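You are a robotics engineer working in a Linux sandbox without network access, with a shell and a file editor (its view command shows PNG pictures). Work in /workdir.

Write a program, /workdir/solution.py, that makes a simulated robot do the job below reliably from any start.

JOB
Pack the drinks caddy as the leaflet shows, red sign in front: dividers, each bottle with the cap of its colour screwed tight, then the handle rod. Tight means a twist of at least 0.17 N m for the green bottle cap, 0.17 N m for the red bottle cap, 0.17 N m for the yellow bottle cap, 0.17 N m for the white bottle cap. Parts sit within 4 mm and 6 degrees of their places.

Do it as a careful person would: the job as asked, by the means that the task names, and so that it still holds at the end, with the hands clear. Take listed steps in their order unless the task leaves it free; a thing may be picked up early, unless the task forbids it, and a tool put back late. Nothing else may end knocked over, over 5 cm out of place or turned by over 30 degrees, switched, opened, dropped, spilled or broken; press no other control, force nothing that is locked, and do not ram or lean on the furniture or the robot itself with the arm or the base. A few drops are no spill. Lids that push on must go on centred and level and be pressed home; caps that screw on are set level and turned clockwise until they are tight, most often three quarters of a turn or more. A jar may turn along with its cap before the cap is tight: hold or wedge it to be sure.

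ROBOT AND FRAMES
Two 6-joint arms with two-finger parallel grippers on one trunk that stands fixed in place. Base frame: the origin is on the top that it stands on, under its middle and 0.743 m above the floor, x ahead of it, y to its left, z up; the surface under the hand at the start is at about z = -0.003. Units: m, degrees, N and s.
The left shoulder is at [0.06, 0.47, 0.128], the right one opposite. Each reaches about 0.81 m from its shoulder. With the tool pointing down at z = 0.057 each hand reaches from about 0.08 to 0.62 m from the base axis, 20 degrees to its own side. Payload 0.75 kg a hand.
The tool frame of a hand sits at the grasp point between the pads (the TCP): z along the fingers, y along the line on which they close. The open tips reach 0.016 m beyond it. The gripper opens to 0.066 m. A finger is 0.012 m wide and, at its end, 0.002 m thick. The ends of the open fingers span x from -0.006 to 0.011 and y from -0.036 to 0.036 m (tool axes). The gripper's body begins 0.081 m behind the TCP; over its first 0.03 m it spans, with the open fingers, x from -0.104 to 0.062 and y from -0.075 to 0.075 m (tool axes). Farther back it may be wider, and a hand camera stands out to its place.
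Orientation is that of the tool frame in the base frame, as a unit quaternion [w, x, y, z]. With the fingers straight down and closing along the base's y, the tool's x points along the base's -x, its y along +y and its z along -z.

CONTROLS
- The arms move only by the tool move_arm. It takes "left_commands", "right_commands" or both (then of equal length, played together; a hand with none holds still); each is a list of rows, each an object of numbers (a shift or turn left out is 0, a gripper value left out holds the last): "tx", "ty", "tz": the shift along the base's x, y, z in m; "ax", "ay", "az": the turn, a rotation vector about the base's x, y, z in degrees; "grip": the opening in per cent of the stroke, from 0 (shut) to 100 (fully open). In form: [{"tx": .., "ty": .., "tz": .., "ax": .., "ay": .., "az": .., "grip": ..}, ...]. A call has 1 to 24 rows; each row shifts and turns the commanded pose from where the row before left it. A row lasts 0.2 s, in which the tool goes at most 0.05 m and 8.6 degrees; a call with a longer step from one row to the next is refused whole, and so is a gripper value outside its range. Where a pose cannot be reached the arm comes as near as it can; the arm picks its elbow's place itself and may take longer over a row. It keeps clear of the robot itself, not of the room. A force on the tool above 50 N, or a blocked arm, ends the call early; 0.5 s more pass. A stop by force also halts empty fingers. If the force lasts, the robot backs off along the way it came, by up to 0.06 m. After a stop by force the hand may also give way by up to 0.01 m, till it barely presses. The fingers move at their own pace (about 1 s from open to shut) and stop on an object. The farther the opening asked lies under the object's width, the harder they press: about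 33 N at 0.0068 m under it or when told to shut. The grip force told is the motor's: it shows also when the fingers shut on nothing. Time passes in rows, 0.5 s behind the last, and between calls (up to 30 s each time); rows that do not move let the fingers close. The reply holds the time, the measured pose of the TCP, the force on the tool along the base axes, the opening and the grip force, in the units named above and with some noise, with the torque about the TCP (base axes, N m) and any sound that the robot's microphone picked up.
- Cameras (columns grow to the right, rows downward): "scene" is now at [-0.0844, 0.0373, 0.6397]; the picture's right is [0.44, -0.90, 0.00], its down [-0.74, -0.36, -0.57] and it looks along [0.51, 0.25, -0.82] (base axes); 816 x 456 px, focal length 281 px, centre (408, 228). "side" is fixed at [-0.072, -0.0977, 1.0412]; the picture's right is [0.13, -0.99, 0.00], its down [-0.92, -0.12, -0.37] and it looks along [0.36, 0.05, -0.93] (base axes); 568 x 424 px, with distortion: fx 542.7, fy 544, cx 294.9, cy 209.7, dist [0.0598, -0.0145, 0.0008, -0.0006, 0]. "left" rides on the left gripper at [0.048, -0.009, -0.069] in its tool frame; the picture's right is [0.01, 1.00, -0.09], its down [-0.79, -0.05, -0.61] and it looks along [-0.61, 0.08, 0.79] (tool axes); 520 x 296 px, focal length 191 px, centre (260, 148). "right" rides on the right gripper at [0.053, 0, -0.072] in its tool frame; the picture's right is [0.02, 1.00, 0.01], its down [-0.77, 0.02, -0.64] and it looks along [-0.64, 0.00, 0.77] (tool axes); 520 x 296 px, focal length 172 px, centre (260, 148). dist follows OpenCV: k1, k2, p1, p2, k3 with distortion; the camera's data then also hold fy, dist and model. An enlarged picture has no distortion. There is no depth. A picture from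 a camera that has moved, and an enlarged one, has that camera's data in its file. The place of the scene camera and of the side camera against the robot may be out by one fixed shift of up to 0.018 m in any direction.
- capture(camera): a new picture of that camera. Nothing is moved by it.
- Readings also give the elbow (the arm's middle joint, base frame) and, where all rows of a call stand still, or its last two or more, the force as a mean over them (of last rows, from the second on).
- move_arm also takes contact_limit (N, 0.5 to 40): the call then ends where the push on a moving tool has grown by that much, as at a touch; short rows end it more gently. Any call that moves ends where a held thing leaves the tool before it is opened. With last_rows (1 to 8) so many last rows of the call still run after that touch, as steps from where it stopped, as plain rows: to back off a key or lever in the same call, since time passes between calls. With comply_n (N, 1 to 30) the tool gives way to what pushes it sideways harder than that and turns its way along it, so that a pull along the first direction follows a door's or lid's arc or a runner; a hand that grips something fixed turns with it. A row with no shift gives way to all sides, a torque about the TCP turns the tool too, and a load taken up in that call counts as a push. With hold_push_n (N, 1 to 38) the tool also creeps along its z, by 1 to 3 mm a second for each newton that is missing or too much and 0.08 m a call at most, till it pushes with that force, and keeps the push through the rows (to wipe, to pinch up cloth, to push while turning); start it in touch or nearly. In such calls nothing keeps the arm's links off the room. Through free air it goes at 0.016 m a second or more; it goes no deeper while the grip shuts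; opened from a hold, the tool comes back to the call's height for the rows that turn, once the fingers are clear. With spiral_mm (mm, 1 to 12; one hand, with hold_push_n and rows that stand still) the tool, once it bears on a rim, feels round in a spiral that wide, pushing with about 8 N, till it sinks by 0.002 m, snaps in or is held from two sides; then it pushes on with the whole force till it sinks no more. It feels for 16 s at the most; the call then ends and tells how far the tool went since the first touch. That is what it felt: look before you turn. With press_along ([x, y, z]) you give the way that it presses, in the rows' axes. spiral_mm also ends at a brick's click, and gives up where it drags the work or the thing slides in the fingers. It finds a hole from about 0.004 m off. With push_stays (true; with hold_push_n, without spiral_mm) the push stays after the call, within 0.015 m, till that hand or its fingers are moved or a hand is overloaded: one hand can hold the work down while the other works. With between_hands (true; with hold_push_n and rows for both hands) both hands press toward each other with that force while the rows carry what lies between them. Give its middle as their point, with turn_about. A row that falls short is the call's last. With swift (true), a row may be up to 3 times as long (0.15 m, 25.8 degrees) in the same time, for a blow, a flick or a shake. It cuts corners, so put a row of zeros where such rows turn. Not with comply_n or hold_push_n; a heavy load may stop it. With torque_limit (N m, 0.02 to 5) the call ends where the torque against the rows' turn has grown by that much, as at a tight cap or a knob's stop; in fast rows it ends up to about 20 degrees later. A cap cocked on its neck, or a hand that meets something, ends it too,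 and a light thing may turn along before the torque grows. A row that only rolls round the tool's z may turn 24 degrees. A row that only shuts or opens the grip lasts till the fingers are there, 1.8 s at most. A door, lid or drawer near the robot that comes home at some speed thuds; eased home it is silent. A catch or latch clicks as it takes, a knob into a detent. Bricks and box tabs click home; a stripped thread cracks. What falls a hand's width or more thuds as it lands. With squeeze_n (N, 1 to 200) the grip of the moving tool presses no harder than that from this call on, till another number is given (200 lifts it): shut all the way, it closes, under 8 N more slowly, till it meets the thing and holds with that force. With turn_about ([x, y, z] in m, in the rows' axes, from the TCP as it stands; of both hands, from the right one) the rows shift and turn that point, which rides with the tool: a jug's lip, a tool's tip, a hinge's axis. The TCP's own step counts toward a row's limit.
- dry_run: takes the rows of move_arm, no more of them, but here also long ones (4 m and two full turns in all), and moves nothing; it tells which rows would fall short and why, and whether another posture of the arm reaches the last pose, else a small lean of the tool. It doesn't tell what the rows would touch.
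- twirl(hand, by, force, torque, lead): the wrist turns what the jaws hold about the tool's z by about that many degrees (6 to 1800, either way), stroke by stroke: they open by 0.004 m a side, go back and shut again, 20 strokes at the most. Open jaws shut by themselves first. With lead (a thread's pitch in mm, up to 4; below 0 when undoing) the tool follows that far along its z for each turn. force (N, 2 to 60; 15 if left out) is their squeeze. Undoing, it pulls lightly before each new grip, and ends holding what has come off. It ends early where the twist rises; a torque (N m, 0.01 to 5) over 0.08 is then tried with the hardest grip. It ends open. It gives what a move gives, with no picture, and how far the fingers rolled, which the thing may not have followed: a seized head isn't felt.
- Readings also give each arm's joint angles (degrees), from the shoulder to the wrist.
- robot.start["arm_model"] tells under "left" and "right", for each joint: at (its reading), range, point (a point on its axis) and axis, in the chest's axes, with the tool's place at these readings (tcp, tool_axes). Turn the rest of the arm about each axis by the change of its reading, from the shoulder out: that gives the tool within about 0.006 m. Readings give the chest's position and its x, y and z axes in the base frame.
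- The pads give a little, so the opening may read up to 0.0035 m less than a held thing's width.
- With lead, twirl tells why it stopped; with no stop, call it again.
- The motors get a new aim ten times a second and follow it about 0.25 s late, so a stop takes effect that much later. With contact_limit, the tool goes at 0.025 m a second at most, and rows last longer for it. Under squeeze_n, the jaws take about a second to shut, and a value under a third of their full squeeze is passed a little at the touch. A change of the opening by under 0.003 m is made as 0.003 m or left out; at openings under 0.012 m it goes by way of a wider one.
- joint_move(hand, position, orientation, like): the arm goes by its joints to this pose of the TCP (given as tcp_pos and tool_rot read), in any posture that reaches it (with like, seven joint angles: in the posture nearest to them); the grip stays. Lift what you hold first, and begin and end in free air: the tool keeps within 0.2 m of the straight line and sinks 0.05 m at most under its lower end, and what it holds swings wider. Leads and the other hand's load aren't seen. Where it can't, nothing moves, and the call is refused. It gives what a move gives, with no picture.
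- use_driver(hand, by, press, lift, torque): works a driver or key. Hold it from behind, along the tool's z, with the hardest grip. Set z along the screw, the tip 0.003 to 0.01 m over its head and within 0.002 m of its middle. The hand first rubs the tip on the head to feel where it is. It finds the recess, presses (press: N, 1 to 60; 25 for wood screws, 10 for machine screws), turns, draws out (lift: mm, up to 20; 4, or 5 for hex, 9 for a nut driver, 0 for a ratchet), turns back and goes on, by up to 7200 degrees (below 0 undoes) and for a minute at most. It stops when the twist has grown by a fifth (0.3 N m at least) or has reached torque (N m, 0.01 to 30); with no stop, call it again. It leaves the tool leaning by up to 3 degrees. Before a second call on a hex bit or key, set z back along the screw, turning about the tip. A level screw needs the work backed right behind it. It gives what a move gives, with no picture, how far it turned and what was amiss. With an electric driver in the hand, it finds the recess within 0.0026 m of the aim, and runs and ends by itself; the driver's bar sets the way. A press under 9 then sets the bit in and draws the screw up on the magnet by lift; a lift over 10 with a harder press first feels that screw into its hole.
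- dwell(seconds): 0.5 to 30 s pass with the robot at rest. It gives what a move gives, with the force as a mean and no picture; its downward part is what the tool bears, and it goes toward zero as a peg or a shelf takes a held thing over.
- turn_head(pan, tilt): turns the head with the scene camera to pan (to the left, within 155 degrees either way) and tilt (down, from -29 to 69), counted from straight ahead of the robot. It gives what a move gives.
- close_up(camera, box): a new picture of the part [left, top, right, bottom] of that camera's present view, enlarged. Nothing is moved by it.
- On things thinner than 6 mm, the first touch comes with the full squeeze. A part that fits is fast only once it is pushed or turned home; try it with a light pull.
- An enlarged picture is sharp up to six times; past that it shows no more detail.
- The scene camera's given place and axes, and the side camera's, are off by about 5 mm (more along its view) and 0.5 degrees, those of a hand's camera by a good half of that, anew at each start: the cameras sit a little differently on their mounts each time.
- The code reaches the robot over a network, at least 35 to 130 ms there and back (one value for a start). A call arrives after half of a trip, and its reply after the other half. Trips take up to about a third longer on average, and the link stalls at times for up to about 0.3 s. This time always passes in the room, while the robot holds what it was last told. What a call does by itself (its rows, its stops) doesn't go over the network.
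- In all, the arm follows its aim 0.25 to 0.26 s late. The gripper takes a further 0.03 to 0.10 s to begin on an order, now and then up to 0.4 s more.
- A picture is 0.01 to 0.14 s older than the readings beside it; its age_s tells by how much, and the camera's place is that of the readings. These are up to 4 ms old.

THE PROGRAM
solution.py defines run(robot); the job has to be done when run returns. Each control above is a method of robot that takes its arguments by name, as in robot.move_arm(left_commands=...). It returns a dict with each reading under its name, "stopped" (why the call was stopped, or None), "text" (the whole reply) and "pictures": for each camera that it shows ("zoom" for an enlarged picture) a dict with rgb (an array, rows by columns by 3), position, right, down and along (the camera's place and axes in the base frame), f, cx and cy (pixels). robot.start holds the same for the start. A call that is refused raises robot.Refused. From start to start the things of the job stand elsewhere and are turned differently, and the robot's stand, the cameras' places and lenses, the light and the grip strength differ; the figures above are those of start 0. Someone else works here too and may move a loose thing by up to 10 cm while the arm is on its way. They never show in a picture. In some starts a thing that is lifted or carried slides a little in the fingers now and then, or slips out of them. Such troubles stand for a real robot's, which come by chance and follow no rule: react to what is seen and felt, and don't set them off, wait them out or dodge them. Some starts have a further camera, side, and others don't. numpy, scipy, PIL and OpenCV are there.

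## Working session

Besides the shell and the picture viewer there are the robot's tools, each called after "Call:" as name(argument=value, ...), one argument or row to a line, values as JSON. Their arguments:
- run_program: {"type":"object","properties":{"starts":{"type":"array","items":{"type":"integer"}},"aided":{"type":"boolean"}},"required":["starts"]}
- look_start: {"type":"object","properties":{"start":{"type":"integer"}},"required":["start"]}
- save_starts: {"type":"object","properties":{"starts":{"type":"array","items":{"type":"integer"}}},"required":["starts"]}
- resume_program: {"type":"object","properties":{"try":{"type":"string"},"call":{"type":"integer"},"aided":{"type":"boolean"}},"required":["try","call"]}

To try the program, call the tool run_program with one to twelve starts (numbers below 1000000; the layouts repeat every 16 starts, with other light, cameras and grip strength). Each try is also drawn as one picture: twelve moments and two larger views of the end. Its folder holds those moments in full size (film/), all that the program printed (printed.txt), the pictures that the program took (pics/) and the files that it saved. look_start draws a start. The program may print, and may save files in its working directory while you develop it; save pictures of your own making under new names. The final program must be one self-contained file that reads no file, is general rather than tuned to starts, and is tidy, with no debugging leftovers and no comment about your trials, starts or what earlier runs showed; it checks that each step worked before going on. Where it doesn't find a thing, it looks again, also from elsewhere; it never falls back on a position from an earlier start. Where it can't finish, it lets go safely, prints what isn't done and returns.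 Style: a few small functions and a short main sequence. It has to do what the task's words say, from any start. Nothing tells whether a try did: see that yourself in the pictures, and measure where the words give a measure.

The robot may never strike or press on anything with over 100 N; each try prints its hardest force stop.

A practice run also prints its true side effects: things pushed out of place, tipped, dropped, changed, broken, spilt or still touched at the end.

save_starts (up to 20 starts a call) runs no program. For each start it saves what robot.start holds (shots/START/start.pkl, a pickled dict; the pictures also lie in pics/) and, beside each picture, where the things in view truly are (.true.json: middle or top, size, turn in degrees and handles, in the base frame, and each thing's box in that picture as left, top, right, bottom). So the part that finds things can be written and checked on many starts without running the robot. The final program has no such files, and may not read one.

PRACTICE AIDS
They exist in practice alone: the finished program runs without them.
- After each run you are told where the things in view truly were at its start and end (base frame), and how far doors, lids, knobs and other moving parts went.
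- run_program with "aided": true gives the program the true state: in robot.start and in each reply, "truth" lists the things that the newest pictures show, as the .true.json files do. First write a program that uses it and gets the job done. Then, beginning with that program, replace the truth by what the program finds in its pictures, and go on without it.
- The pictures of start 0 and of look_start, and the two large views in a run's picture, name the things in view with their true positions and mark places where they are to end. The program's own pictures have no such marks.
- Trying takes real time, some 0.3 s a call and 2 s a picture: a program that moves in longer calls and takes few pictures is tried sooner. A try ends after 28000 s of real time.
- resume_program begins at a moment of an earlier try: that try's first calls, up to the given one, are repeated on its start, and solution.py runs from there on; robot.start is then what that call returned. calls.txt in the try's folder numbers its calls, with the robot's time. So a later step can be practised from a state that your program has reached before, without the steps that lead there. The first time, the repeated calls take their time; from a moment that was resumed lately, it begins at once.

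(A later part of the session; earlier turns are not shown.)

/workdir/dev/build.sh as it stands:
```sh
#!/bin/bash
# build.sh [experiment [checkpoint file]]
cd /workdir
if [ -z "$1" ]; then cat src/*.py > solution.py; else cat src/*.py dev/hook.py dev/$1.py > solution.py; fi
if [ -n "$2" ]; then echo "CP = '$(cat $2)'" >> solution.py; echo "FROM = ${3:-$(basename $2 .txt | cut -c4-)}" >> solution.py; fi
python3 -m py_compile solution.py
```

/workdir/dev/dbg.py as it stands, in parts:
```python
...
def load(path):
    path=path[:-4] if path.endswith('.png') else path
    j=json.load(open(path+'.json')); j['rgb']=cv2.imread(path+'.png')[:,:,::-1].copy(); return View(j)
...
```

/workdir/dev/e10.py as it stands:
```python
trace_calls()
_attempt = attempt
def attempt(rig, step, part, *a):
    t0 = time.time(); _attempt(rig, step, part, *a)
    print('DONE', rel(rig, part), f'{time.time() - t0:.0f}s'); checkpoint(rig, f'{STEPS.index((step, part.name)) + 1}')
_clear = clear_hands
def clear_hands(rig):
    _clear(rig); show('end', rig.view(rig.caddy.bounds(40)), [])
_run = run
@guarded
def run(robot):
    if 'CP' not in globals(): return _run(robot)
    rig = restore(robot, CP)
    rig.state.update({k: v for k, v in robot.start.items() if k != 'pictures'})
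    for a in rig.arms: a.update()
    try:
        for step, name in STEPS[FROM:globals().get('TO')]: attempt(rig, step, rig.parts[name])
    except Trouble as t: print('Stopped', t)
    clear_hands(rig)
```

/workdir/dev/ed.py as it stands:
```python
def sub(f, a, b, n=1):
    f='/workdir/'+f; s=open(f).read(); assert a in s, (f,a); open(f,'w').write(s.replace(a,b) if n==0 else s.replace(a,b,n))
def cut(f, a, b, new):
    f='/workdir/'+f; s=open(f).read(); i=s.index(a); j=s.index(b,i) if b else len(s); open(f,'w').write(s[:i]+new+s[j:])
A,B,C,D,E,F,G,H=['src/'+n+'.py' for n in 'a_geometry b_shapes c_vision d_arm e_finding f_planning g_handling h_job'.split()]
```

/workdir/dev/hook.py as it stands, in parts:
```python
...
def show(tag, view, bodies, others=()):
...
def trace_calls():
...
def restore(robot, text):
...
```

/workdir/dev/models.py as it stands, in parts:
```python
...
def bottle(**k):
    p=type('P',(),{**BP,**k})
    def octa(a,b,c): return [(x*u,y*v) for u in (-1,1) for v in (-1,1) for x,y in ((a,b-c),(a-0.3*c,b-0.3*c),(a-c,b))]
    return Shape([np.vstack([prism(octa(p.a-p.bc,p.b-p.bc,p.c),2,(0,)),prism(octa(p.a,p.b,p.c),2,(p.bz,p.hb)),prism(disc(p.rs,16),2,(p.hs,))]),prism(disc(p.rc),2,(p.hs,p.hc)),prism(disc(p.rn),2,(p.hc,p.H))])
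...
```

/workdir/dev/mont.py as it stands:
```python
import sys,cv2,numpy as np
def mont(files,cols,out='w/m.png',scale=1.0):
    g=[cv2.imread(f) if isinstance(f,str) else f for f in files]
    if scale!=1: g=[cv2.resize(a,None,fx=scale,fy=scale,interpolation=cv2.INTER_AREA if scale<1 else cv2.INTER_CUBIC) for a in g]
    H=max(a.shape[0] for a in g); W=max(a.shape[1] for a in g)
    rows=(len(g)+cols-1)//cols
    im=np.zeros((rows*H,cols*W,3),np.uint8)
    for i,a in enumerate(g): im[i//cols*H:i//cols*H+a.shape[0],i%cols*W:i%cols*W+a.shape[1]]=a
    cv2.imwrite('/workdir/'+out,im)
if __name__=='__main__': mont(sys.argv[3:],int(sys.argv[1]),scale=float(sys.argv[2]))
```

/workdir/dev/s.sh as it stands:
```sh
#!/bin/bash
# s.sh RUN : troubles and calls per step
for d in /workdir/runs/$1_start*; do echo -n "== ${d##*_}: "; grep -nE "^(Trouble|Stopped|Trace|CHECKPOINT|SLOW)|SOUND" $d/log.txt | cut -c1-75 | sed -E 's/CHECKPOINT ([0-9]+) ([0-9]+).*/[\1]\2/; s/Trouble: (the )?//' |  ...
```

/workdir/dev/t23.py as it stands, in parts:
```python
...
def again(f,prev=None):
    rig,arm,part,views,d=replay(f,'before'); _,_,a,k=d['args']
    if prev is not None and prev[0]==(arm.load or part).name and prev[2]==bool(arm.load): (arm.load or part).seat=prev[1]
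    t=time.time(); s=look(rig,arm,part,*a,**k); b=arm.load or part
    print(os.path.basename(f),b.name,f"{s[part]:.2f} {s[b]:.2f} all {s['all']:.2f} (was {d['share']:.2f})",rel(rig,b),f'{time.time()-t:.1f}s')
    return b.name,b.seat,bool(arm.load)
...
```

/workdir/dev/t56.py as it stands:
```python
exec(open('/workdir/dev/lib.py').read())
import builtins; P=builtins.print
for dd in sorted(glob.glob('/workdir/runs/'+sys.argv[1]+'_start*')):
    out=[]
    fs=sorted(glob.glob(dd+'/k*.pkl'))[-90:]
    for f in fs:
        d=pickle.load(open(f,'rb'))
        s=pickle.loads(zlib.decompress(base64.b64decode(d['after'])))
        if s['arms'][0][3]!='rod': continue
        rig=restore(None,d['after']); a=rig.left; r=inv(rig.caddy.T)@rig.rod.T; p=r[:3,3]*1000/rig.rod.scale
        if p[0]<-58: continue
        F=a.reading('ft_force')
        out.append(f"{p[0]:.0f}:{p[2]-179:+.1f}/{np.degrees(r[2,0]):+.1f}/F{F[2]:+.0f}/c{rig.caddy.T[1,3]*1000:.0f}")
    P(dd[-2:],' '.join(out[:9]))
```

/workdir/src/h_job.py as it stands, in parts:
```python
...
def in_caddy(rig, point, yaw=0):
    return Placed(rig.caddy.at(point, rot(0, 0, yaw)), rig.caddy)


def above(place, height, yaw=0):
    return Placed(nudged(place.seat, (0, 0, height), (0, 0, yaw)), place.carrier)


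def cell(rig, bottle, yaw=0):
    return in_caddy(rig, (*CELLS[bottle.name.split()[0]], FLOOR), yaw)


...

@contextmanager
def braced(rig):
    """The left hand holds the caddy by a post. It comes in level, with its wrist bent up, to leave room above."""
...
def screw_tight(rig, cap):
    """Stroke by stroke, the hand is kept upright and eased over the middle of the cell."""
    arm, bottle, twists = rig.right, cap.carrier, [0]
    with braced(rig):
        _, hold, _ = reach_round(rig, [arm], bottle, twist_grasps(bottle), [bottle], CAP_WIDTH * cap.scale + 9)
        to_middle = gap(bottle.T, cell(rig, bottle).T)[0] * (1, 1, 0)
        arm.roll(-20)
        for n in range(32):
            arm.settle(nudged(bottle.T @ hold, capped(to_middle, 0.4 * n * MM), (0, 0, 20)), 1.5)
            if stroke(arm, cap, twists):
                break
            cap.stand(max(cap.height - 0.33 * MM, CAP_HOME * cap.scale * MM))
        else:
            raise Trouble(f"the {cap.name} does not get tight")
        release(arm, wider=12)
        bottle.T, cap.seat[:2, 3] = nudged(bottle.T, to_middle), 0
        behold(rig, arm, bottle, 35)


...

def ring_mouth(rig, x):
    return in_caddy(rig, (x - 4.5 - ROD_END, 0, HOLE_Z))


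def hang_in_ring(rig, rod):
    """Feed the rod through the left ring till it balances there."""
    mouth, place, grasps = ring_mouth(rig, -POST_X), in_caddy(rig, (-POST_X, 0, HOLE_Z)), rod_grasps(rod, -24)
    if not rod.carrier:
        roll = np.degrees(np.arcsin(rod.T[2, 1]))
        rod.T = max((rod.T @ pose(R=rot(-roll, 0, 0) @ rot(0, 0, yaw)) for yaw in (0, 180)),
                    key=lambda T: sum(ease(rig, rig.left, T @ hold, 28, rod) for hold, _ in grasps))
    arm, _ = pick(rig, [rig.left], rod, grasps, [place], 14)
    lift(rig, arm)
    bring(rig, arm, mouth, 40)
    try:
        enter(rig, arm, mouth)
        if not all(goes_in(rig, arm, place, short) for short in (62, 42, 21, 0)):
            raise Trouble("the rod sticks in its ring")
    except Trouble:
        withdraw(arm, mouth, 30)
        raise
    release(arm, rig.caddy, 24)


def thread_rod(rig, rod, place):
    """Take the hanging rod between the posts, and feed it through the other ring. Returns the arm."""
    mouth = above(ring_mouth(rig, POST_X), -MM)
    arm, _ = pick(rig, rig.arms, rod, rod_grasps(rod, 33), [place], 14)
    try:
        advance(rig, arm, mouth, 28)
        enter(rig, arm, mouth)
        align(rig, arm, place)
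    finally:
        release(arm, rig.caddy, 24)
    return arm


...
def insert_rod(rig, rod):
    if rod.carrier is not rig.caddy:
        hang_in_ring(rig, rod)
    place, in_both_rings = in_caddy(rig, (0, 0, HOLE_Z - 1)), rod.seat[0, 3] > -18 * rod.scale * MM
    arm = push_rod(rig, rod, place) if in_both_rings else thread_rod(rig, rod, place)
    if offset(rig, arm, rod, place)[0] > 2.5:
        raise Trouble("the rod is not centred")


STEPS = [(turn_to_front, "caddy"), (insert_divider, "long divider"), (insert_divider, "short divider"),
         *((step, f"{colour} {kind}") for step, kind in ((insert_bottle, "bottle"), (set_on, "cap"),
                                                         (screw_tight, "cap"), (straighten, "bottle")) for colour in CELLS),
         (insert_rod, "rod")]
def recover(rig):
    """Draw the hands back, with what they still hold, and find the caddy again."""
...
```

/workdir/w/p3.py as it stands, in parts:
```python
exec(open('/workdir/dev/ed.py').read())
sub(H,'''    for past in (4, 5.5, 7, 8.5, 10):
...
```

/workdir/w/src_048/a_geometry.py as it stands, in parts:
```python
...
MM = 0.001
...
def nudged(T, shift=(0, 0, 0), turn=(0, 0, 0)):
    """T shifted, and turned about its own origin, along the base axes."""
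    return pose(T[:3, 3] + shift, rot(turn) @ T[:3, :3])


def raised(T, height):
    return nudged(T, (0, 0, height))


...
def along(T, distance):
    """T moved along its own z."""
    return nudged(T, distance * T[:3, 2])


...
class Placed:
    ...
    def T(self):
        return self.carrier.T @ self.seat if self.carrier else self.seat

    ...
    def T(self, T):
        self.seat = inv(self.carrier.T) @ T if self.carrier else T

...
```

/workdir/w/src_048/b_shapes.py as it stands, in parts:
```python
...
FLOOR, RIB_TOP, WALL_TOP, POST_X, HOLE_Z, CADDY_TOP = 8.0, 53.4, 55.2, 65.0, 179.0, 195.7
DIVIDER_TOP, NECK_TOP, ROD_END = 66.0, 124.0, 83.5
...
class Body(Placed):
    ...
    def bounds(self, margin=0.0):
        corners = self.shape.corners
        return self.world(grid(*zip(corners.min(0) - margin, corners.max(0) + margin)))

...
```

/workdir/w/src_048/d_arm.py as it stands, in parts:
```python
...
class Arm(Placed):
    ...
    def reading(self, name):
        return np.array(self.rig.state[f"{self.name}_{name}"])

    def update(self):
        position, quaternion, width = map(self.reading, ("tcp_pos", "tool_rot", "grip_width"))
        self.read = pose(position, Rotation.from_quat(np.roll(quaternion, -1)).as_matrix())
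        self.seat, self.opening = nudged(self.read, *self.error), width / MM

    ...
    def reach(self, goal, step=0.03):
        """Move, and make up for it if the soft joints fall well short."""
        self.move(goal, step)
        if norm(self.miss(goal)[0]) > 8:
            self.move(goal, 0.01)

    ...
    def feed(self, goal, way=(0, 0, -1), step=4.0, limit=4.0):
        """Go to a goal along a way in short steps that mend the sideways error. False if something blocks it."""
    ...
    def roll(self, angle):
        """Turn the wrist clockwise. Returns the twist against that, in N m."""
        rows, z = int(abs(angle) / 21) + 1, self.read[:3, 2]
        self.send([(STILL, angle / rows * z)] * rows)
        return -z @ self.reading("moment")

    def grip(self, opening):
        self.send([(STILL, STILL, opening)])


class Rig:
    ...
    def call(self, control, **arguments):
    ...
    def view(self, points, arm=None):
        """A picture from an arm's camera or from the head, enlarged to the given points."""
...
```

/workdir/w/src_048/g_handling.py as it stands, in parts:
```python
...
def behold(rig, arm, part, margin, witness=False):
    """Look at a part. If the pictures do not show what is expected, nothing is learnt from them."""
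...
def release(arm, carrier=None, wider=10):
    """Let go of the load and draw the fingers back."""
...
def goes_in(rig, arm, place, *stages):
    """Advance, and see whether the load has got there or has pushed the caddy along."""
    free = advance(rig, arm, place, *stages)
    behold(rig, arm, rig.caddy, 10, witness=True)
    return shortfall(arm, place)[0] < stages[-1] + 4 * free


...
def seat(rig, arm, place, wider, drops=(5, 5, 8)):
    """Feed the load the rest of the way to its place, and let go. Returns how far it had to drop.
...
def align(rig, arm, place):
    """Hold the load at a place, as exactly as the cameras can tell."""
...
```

View /workdir/w/m.png

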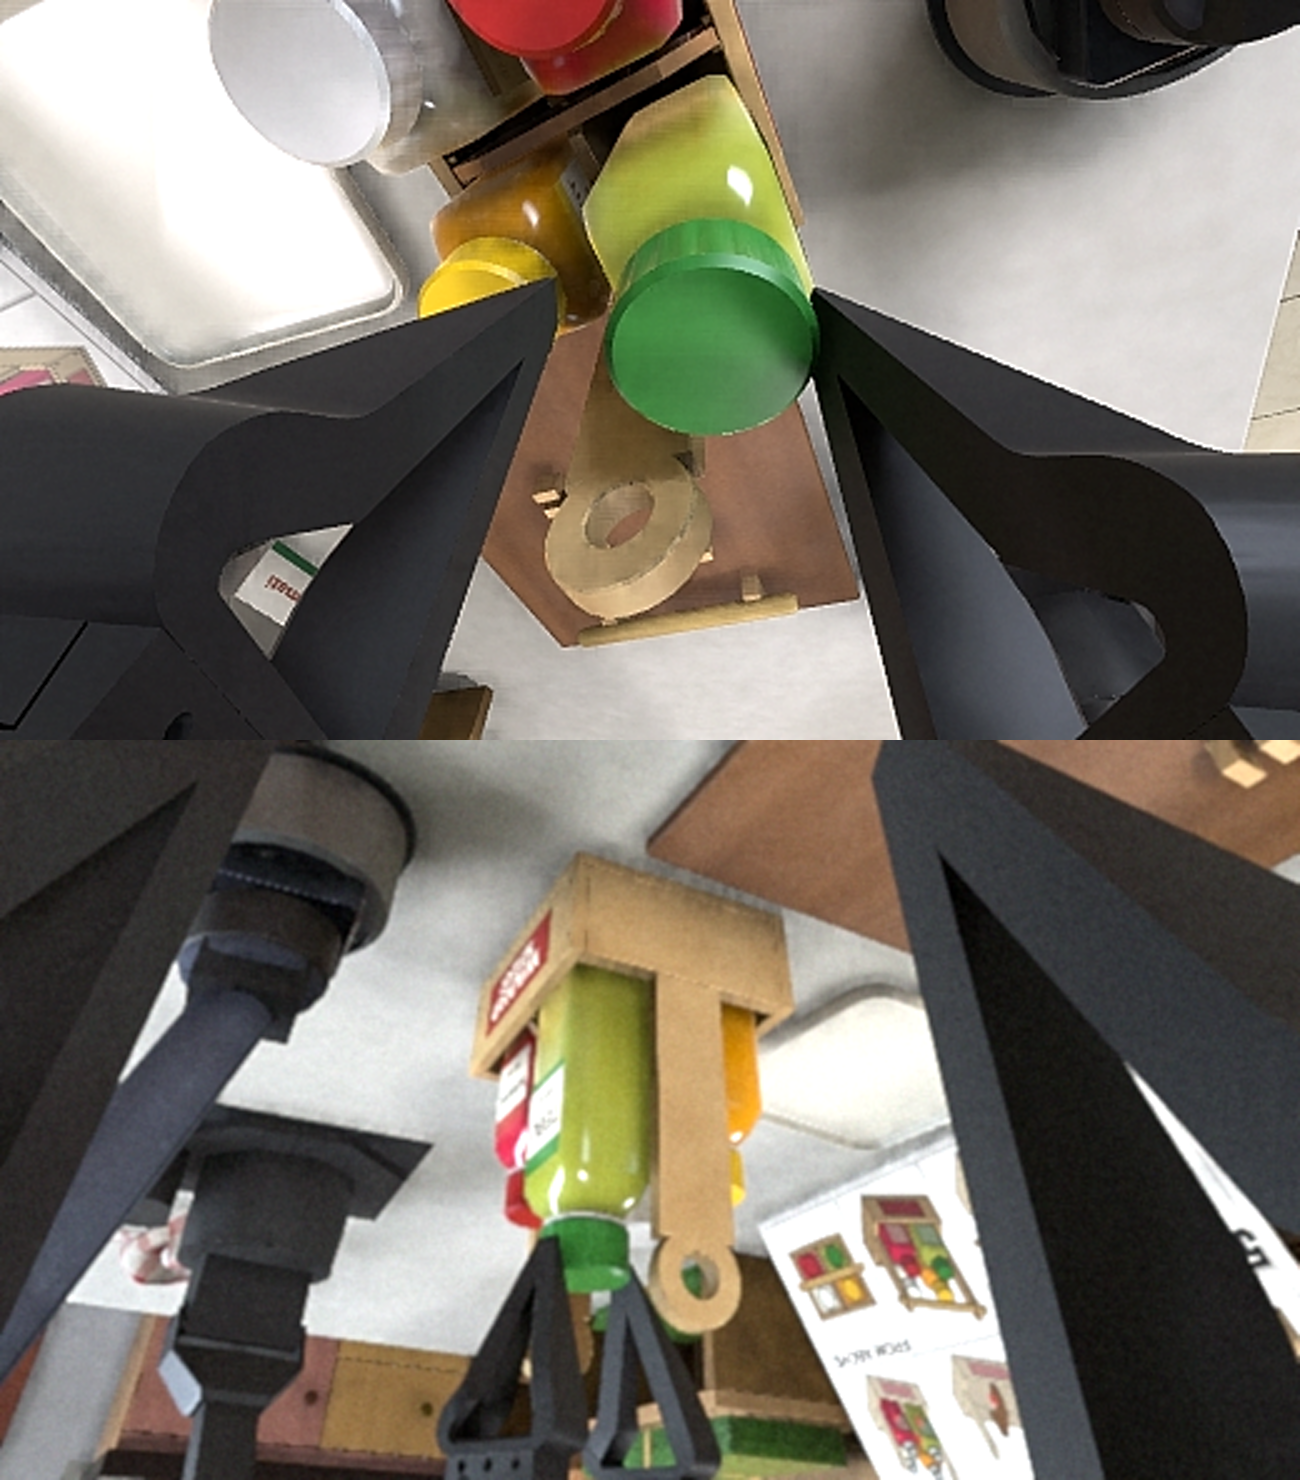

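```bash
cd /workdir; python3 - <<'E'
exec(open('/workdir/dev/ed.py').read())
sub(H,'''def ring_mouth(rig, x):
    return in_caddy(rig, (x - 4.5 - ROD_END, 0, HOLE_Z))
''','''def in_rings(rig, x):
    return in_caddy(rig, (x, 0, HOLE_Z + 0.5))


def ring_mouth(rig, x):
    return in_rings(rig, x - 4.5 - ROD_END)
''')
sub(H,"in_caddy(rig, (-POST_X, 0, HOLE_Z)), rod_grasps","in_rings(rig, -POST_X), rod_grasps")
sub(H,"mouth = above(ring_mouth(rig, POST_X), -MM)","mouth = ring_mouth(rig, POST_X)")
sub(H,"        align(rig, arm, place)\n    finally:\n        release(arm, rig.caddy, 24)","        goes_in(rig, arm, place, 0)\n    finally:\n        release(arm, rig.caddy, 24)")
sub(H,"in_caddy(rig, (0, 0, HOLE_Z - 1)), rod.seat","in_rings(rig, 0), rod.seat")
E
cat > dev/e20.py <<'E'
trace_calls()
def pic(rig, tag):
    b = rig.parts['green bottle']
    show(tag, rig.view(b.bounds(50), rig.left), [])
    a = rig.right
    say(tag, a.T[:3, 3] * 1000, a.opening, a.reading('ft_force'), a.reading('moment'), a.reading('grasp_force'))
@guarded
def run(robot):
    rig = restore(robot, CP)
    rig.state.update({k: v for k, v in robot.start.items() if k != 'pictures'})
    for a in rig.arms: a.update()
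    arm = rig.right
    pic(rig, 'start')
    rig.call('dwell', seconds=5); pic(rig, 'dwell')
    low = along(arm.T, 0.047)
    arm.feed(low); pic(rig, 'down')
    arm.reach(raised(low, 0.025), 0.012); pic(rig, 'up')
    arm.feed(low); arm.roll(15); arm.roll(-15); pic(rig, 'rolled')
    arm.reach(raised(low, 0.025), 0.012); pic(rig, 'up')
    arm.feed(low); arm.grip(0); pic(rig, 'shut'); arm.grip(arm.opening + 12); pic(rig, 'open')
    arm.reach(raised(low, 0.025), 0.012); pic(rig, 'up')
E
python3 -c "
import pickle;open('w/cp_99.txt','w').write(pickle.load(open('runs/048_start67/k221.pkl','rb'))['before'])"; dev/build.sh e20 w/cp_99.txt 15
```

```text
(no output)
```

Call:
resume_program(
  try="048_start67",
  call=1556,
)

```text
start 67: the program ran to its end; ended at 1650 s after 39 calls; force stops 0; side effects: none; picture: runs/049_start67/film.png
truly, at the start (base frame, m): drinks caddy middle [0.187, -0.064, 0.101], turned -112.0 degrees; long pale divider middle [0.318, 0.244, 0.043], turned -146.0 degrees; short dark divider middle [0.311, 0.169, 0.043], turned 75.0 degrees; cane juice bottle middle [0.458, -0.074, 0.068], turned -7.0 degrees; rose drink bottle middle [0.342, -0.13, 0.068], turned 112.0 degrees; turmeric drink bottle middle [0.363, -0.047, 0.068], turned -143.0 degrees; coconut milk bottle middle [0.428, -0.15, 0.068], turned 130.0 degrees; handle rod middle [0.31, 0.316, 0.027], turned 175.0 degrees; green bottle cap middle [0.391, 0.135, 0.017], turned -135.0 degrees; red bottle cap middle [0.207, 0.113, 0.017], turned 113.0 degrees; yellow bottle cap middle [0.267, 0.074, 0.017], turned 172.0 degrees; white bottle cap middle [0.321, 0.09, 0.017], turned 0.0 degrees; leaflet middle [0.615, -0.197, 0.13], turned -94.0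 degrees; divider board middle [0.301, 0.204, 0.011], turned -5.0 degrees; bottle tray middle [0.403, -0.091, 0.004], turned -99.0 degrees; packed snack box middle [0.643, 0.174, 0.22], turned -92.0 degrees
truly, at the end (base frame, m): drinks caddy middle [0.188, -0.035, 0.101], turned -92.0 degrees; long pale divider middle [0.187, -0.034, 0.04], turned 88.0 degrees; short dark divider middle [0.188, -0.034, 0.04], turned -2.0 degrees; cane juice bottle middle [0.159, 0.001, 0.071], turned -90.0 degrees; rose drink bottle middle [0.16, -0.067, 0.071], turned 86.0 degrees; turmeric drink bottle middle [0.218, -0.004, 0.071], turned -95.0 degrees; coconut milk bottle middle [0.216, -0.071, 0.071], turned 85.0 degrees; handle rod middle [0.31, 0.316, 0.027], turned 175.0 degrees; green bottle cap middle [0.159, 0.001, 0.131], turned 113.0 degrees; red bottle cap middle [0.16, -0.067, 0.131], turned -123.0 degrees; yellow bottle cap middle [0.218, -0.004, 0.131], turned 145.0 degrees; white bottle cap middle [0.216, -0.071, 0.131], turned -163.0 degrees; divider board middle [0.301, 0.204, 0.011], turned -5.0 degrees; bottle tray middle [0.403, -0.091, 0.004], turned -99.0 degrees
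start [157.27  -3.35 189.71] 47.800000000000004 [-1.2 -5.7 -5.8] [ 0.16 -0.07  0.02] 0.0
dwell [157.27  -3.35 189.71] 47.800000000000004 [-0.9 -6.1 -5.4] [ 0.19 -0.17 -0.01] 0.1
down [156.77  -3.55 142.81] 47.800000000000004 [1.8 9.7 1.7] [-0.2  -0.04  0.02] 0.3
up [157.07  -5.25 161.21] 47.800000000000004 [ 0.5  1.1 -4. ] [ 0.21  0.08 -0.03] 0.1
rolled [157.87  -4.85 158.41] 47.800000000000004 [ 0.6 -0.9  4.8] [ 0.    0.18 -0.12] 0.0
up [156.67  -5.85 164.21] 47.800000000000004 [ -1.3 -10.3  -2.1] [ 0.12 -0.11 -0.02] 0.1
shut [156.67  -3.85 142.21] 35.4 [0.3 8.1 4.4] [-0.26  0.01  0.02] 32.3
open [156.57  -4.75 142.31] 47.6 [ 0.2 -0.6 -0.5] [ 0.19  0.07 -0.01] 0.1
up [157.57  -3.95 165.91] 47.6 [-1.  -4.7 -3.3] [ 0.14  0.08 -0.03] 0.0
```

```bash
cd /workdir; cat runs/049_start67/log.txt | cut -c1-400; python3 dev/mont.py 3 0.6 runs/049_start67/v0*.jpg
```

```text
   #1569 feed True -0.3,-1.2,-47.1 F0.0 | -0.2,-1.2,-41.7 F1.2 | 0.1,0.2,-35.4 F0.4 | 0.2,-0.7,-32.6 F0.2 | 0.1,-0.2,-26.5 F0.4 | -0.4,0.5,-20.8 F0.9 | 0.1,0.2,-16.6 F-0.2 | 0.4,0.1,-11.4 F-0.7 | 0.3,0.4,-8.1 F-0.7 | 0.4,0.4,-4.0 F0.4 | 0.2,-0.3,-2.1 F0.1 | 0.6,-0.2,-0.1 F1.7 turn [-0.45 -0.15 -0.15]
   #1577 feed False 0.2,0.9,-18.7 F-0.9 | -1.4,-1.9,-18.7 F1.8 | -1.2,-1.0,-14.7 F2.7 | -0.7,0.1,-14.8 F2.4 | -0.5,-0.3,-14.8 F8.9 turn [-0.62  0.16  0.42]
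   roll -15 -0.13
   #1587 feed True 0.6,0.6,-17.5 F-1.5 | 0.1,-2.7,-13.6 F2.3 | 1.0,-0.9,-7.8 F2.0 | 1.5,0.4,-1.7 F1.9 | 1.0,0.1,0.3 F2.0 turn [ 0.12 -0.19  0.  ]
```

View /workdir/w/m.png

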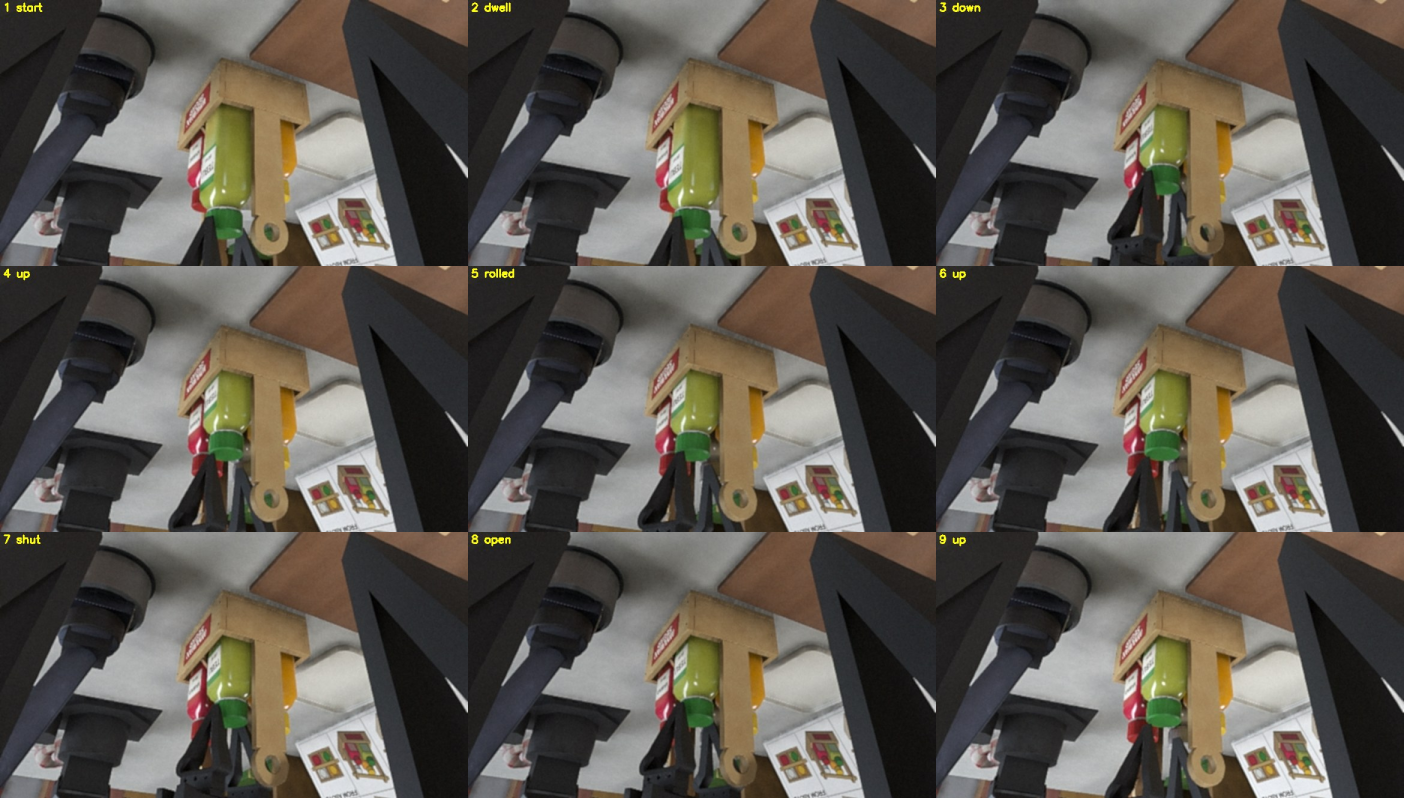

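```bash
cd /workdir; python3 - <<'E'
exec(open('/workdir/dev/ed.py').read())
sub(H,'''@contextmanager
def braced(rig):''','''def leave(rig, arm, bottle):
    """Let go of a bottle in its cell. If it is not seen there, it may hang on a finger and is taken down again."""
    low = arm.T
    release(arm, rig.caddy, 12)
    try:
        behold(rig, arm, bottle, 35, witness=True)
    except Trouble:
        arm.feed(low)
        raise


@contextmanager
def braced(rig):''')
sub(H,'''        release(arm, wider=12)
        bottle.T, cap.seat[:2, 3] = nudged(bottle.T, to_middle), 0
        behold(rig, arm, bottle, 35)
''','''        bottle.T, cap.seat[:2, 3] = nudged(bottle.T, to_middle), 0
        leave(rig, arm, bottle)
''')
sub(H,'''        finally:
            release(arm, rig.caddy, 12)
''','''        finally:
            leave(rig, arm, bottle)
''')
E
cp dev/e10.py dev/e21.py; python3 - <<'E'
s=open('/workdir/dev/e21.py').read()
s=s.replace('''    try:
        for step, name in STEPS[FROM''','''    try:
        behold(rig, rig.right, rig.parts['green bottle'], 35, witness=True)
    except Trouble as t:
        say(t); rig.right.feed(along(rig.right.T, 0.047)); recover(rig)
    try:
        for step, name in STEPS[FROM''')
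open('/workdir/dev/e21.py','w').write(s)
E
dev/build.sh e10; OMP_NUM_THREADS=1 python3 dev/mock.py 3 | tail -3;  dev/build.sh e21 w/cp_99.txt 15
```

```text
3 calls 1069 3 13 14 18 10 10 10 31 22 17 18 18 {('left', None, 'caddy'): (2.7, 1027)} []
```

Call:
resume_program(
  try="048_start67",
  call=1556,
)

```text
start 67: the program ran to its end; ended at 1940 s after 354 calls; force stops 0; side effects: none; picture: runs/050_start67/film.png
truly, at the start (base frame, m): drinks caddy middle [0.187, -0.064, 0.101], turned -112.0 degrees; long pale divider middle [0.318, 0.244, 0.043], turned -146.0 degrees; short dark divider middle [0.311, 0.169, 0.043], turned 75.0 degrees; cane juice bottle middle [0.458, -0.074, 0.068], turned -7.0 degrees; rose drink bottle middle [0.342, -0.13, 0.068], turned 112.0 degrees; turmeric drink bottle middle [0.363, -0.047, 0.068], turned -143.0 degrees; coconut milk bottle middle [0.428, -0.15, 0.068], turned 130.0 degrees; handle rod middle [0.31, 0.316, 0.027], turned 175.0 degrees; green bottle cap middle [0.391, 0.135, 0.017], turned -135.0 degrees; red bottle cap middle [0.207, 0.113, 0.017], turned 113.0 degrees; yellow bottle cap middle [0.267, 0.074, 0.017], turned 172.0 degrees; white bottle cap middle [0.321, 0.09, 0.017], turned 0.0 degrees; leaflet middle [0.615, -0.197, 0.13], turned -94.0 degrees; divider board middle [0.301, 0.204, 0.011], turned -5.0 degrees; bottle tray middle [0.403, -0.091, 0.004], turned -99.0 degrees; packed snack box middle [0.643, 0.174, 0.22], turned -92.0 degrees
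truly, at the end (base frame, m): drinks caddy middle [0.189, -0.036, 0.101], turned -91.0 degrees; long pale divider middle [0.189, -0.036, 0.04], turned 89.0 degrees; short dark divider middle [0.189, -0.036, 0.04], turned -1.0 degrees; cane juice bottle middle [0.162, -0.003, 0.071], turned -90.0 degrees; rose drink bottle middle [0.16, -0.067, 0.071], turned 90.0 degrees; turmeric drink bottle middle [0.218, -0.005, 0.071], turned -94.0 degrees; coconut milk bottle middle [0.217, -0.069, 0.071], turned 88.0 degrees; handle rod middle [0.189, -0.035, 0.187], turned 89.0 degrees; green bottle cap middle [0.162, -0.003, 0.131], turned 114.0 degrees; red bottle cap middle [0.16, -0.067, 0.131], turned -118.0 degrees; yellow bottle cap middle [0.218, -0.005, 0.131], turned 146.0 degrees; white bottle cap middle [0.217, -0.069, 0.131], turned -159.0 degrees; divider board middle [0.301, 0.205, 0.011], turned -5.0 degrees
the green bottle is not as expected
```

```bash
cd /workdir; dev/s.sh 050; OMP_NUM_THREADS=1 python3 dev/t56.py 050; dev/build.sh e10
```

```text
== start67: 18:[16]1630 33:[17]1679 36:[18]1681 49:[19]1714 72:rod sticks in its ring. 114:[20]1902 
67 -48:+0.3/+0.1/F-0/c-39 -38:+1.1/-0.3/F-1/c-40 -27:+1.9/+1.2/F-3/c-40 -14:+1.7/-0.1/F-2/c-39 -14:+1.6/-0.3/F-2/c-40 0:+0.9/-0.3/F-1/c-40
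```

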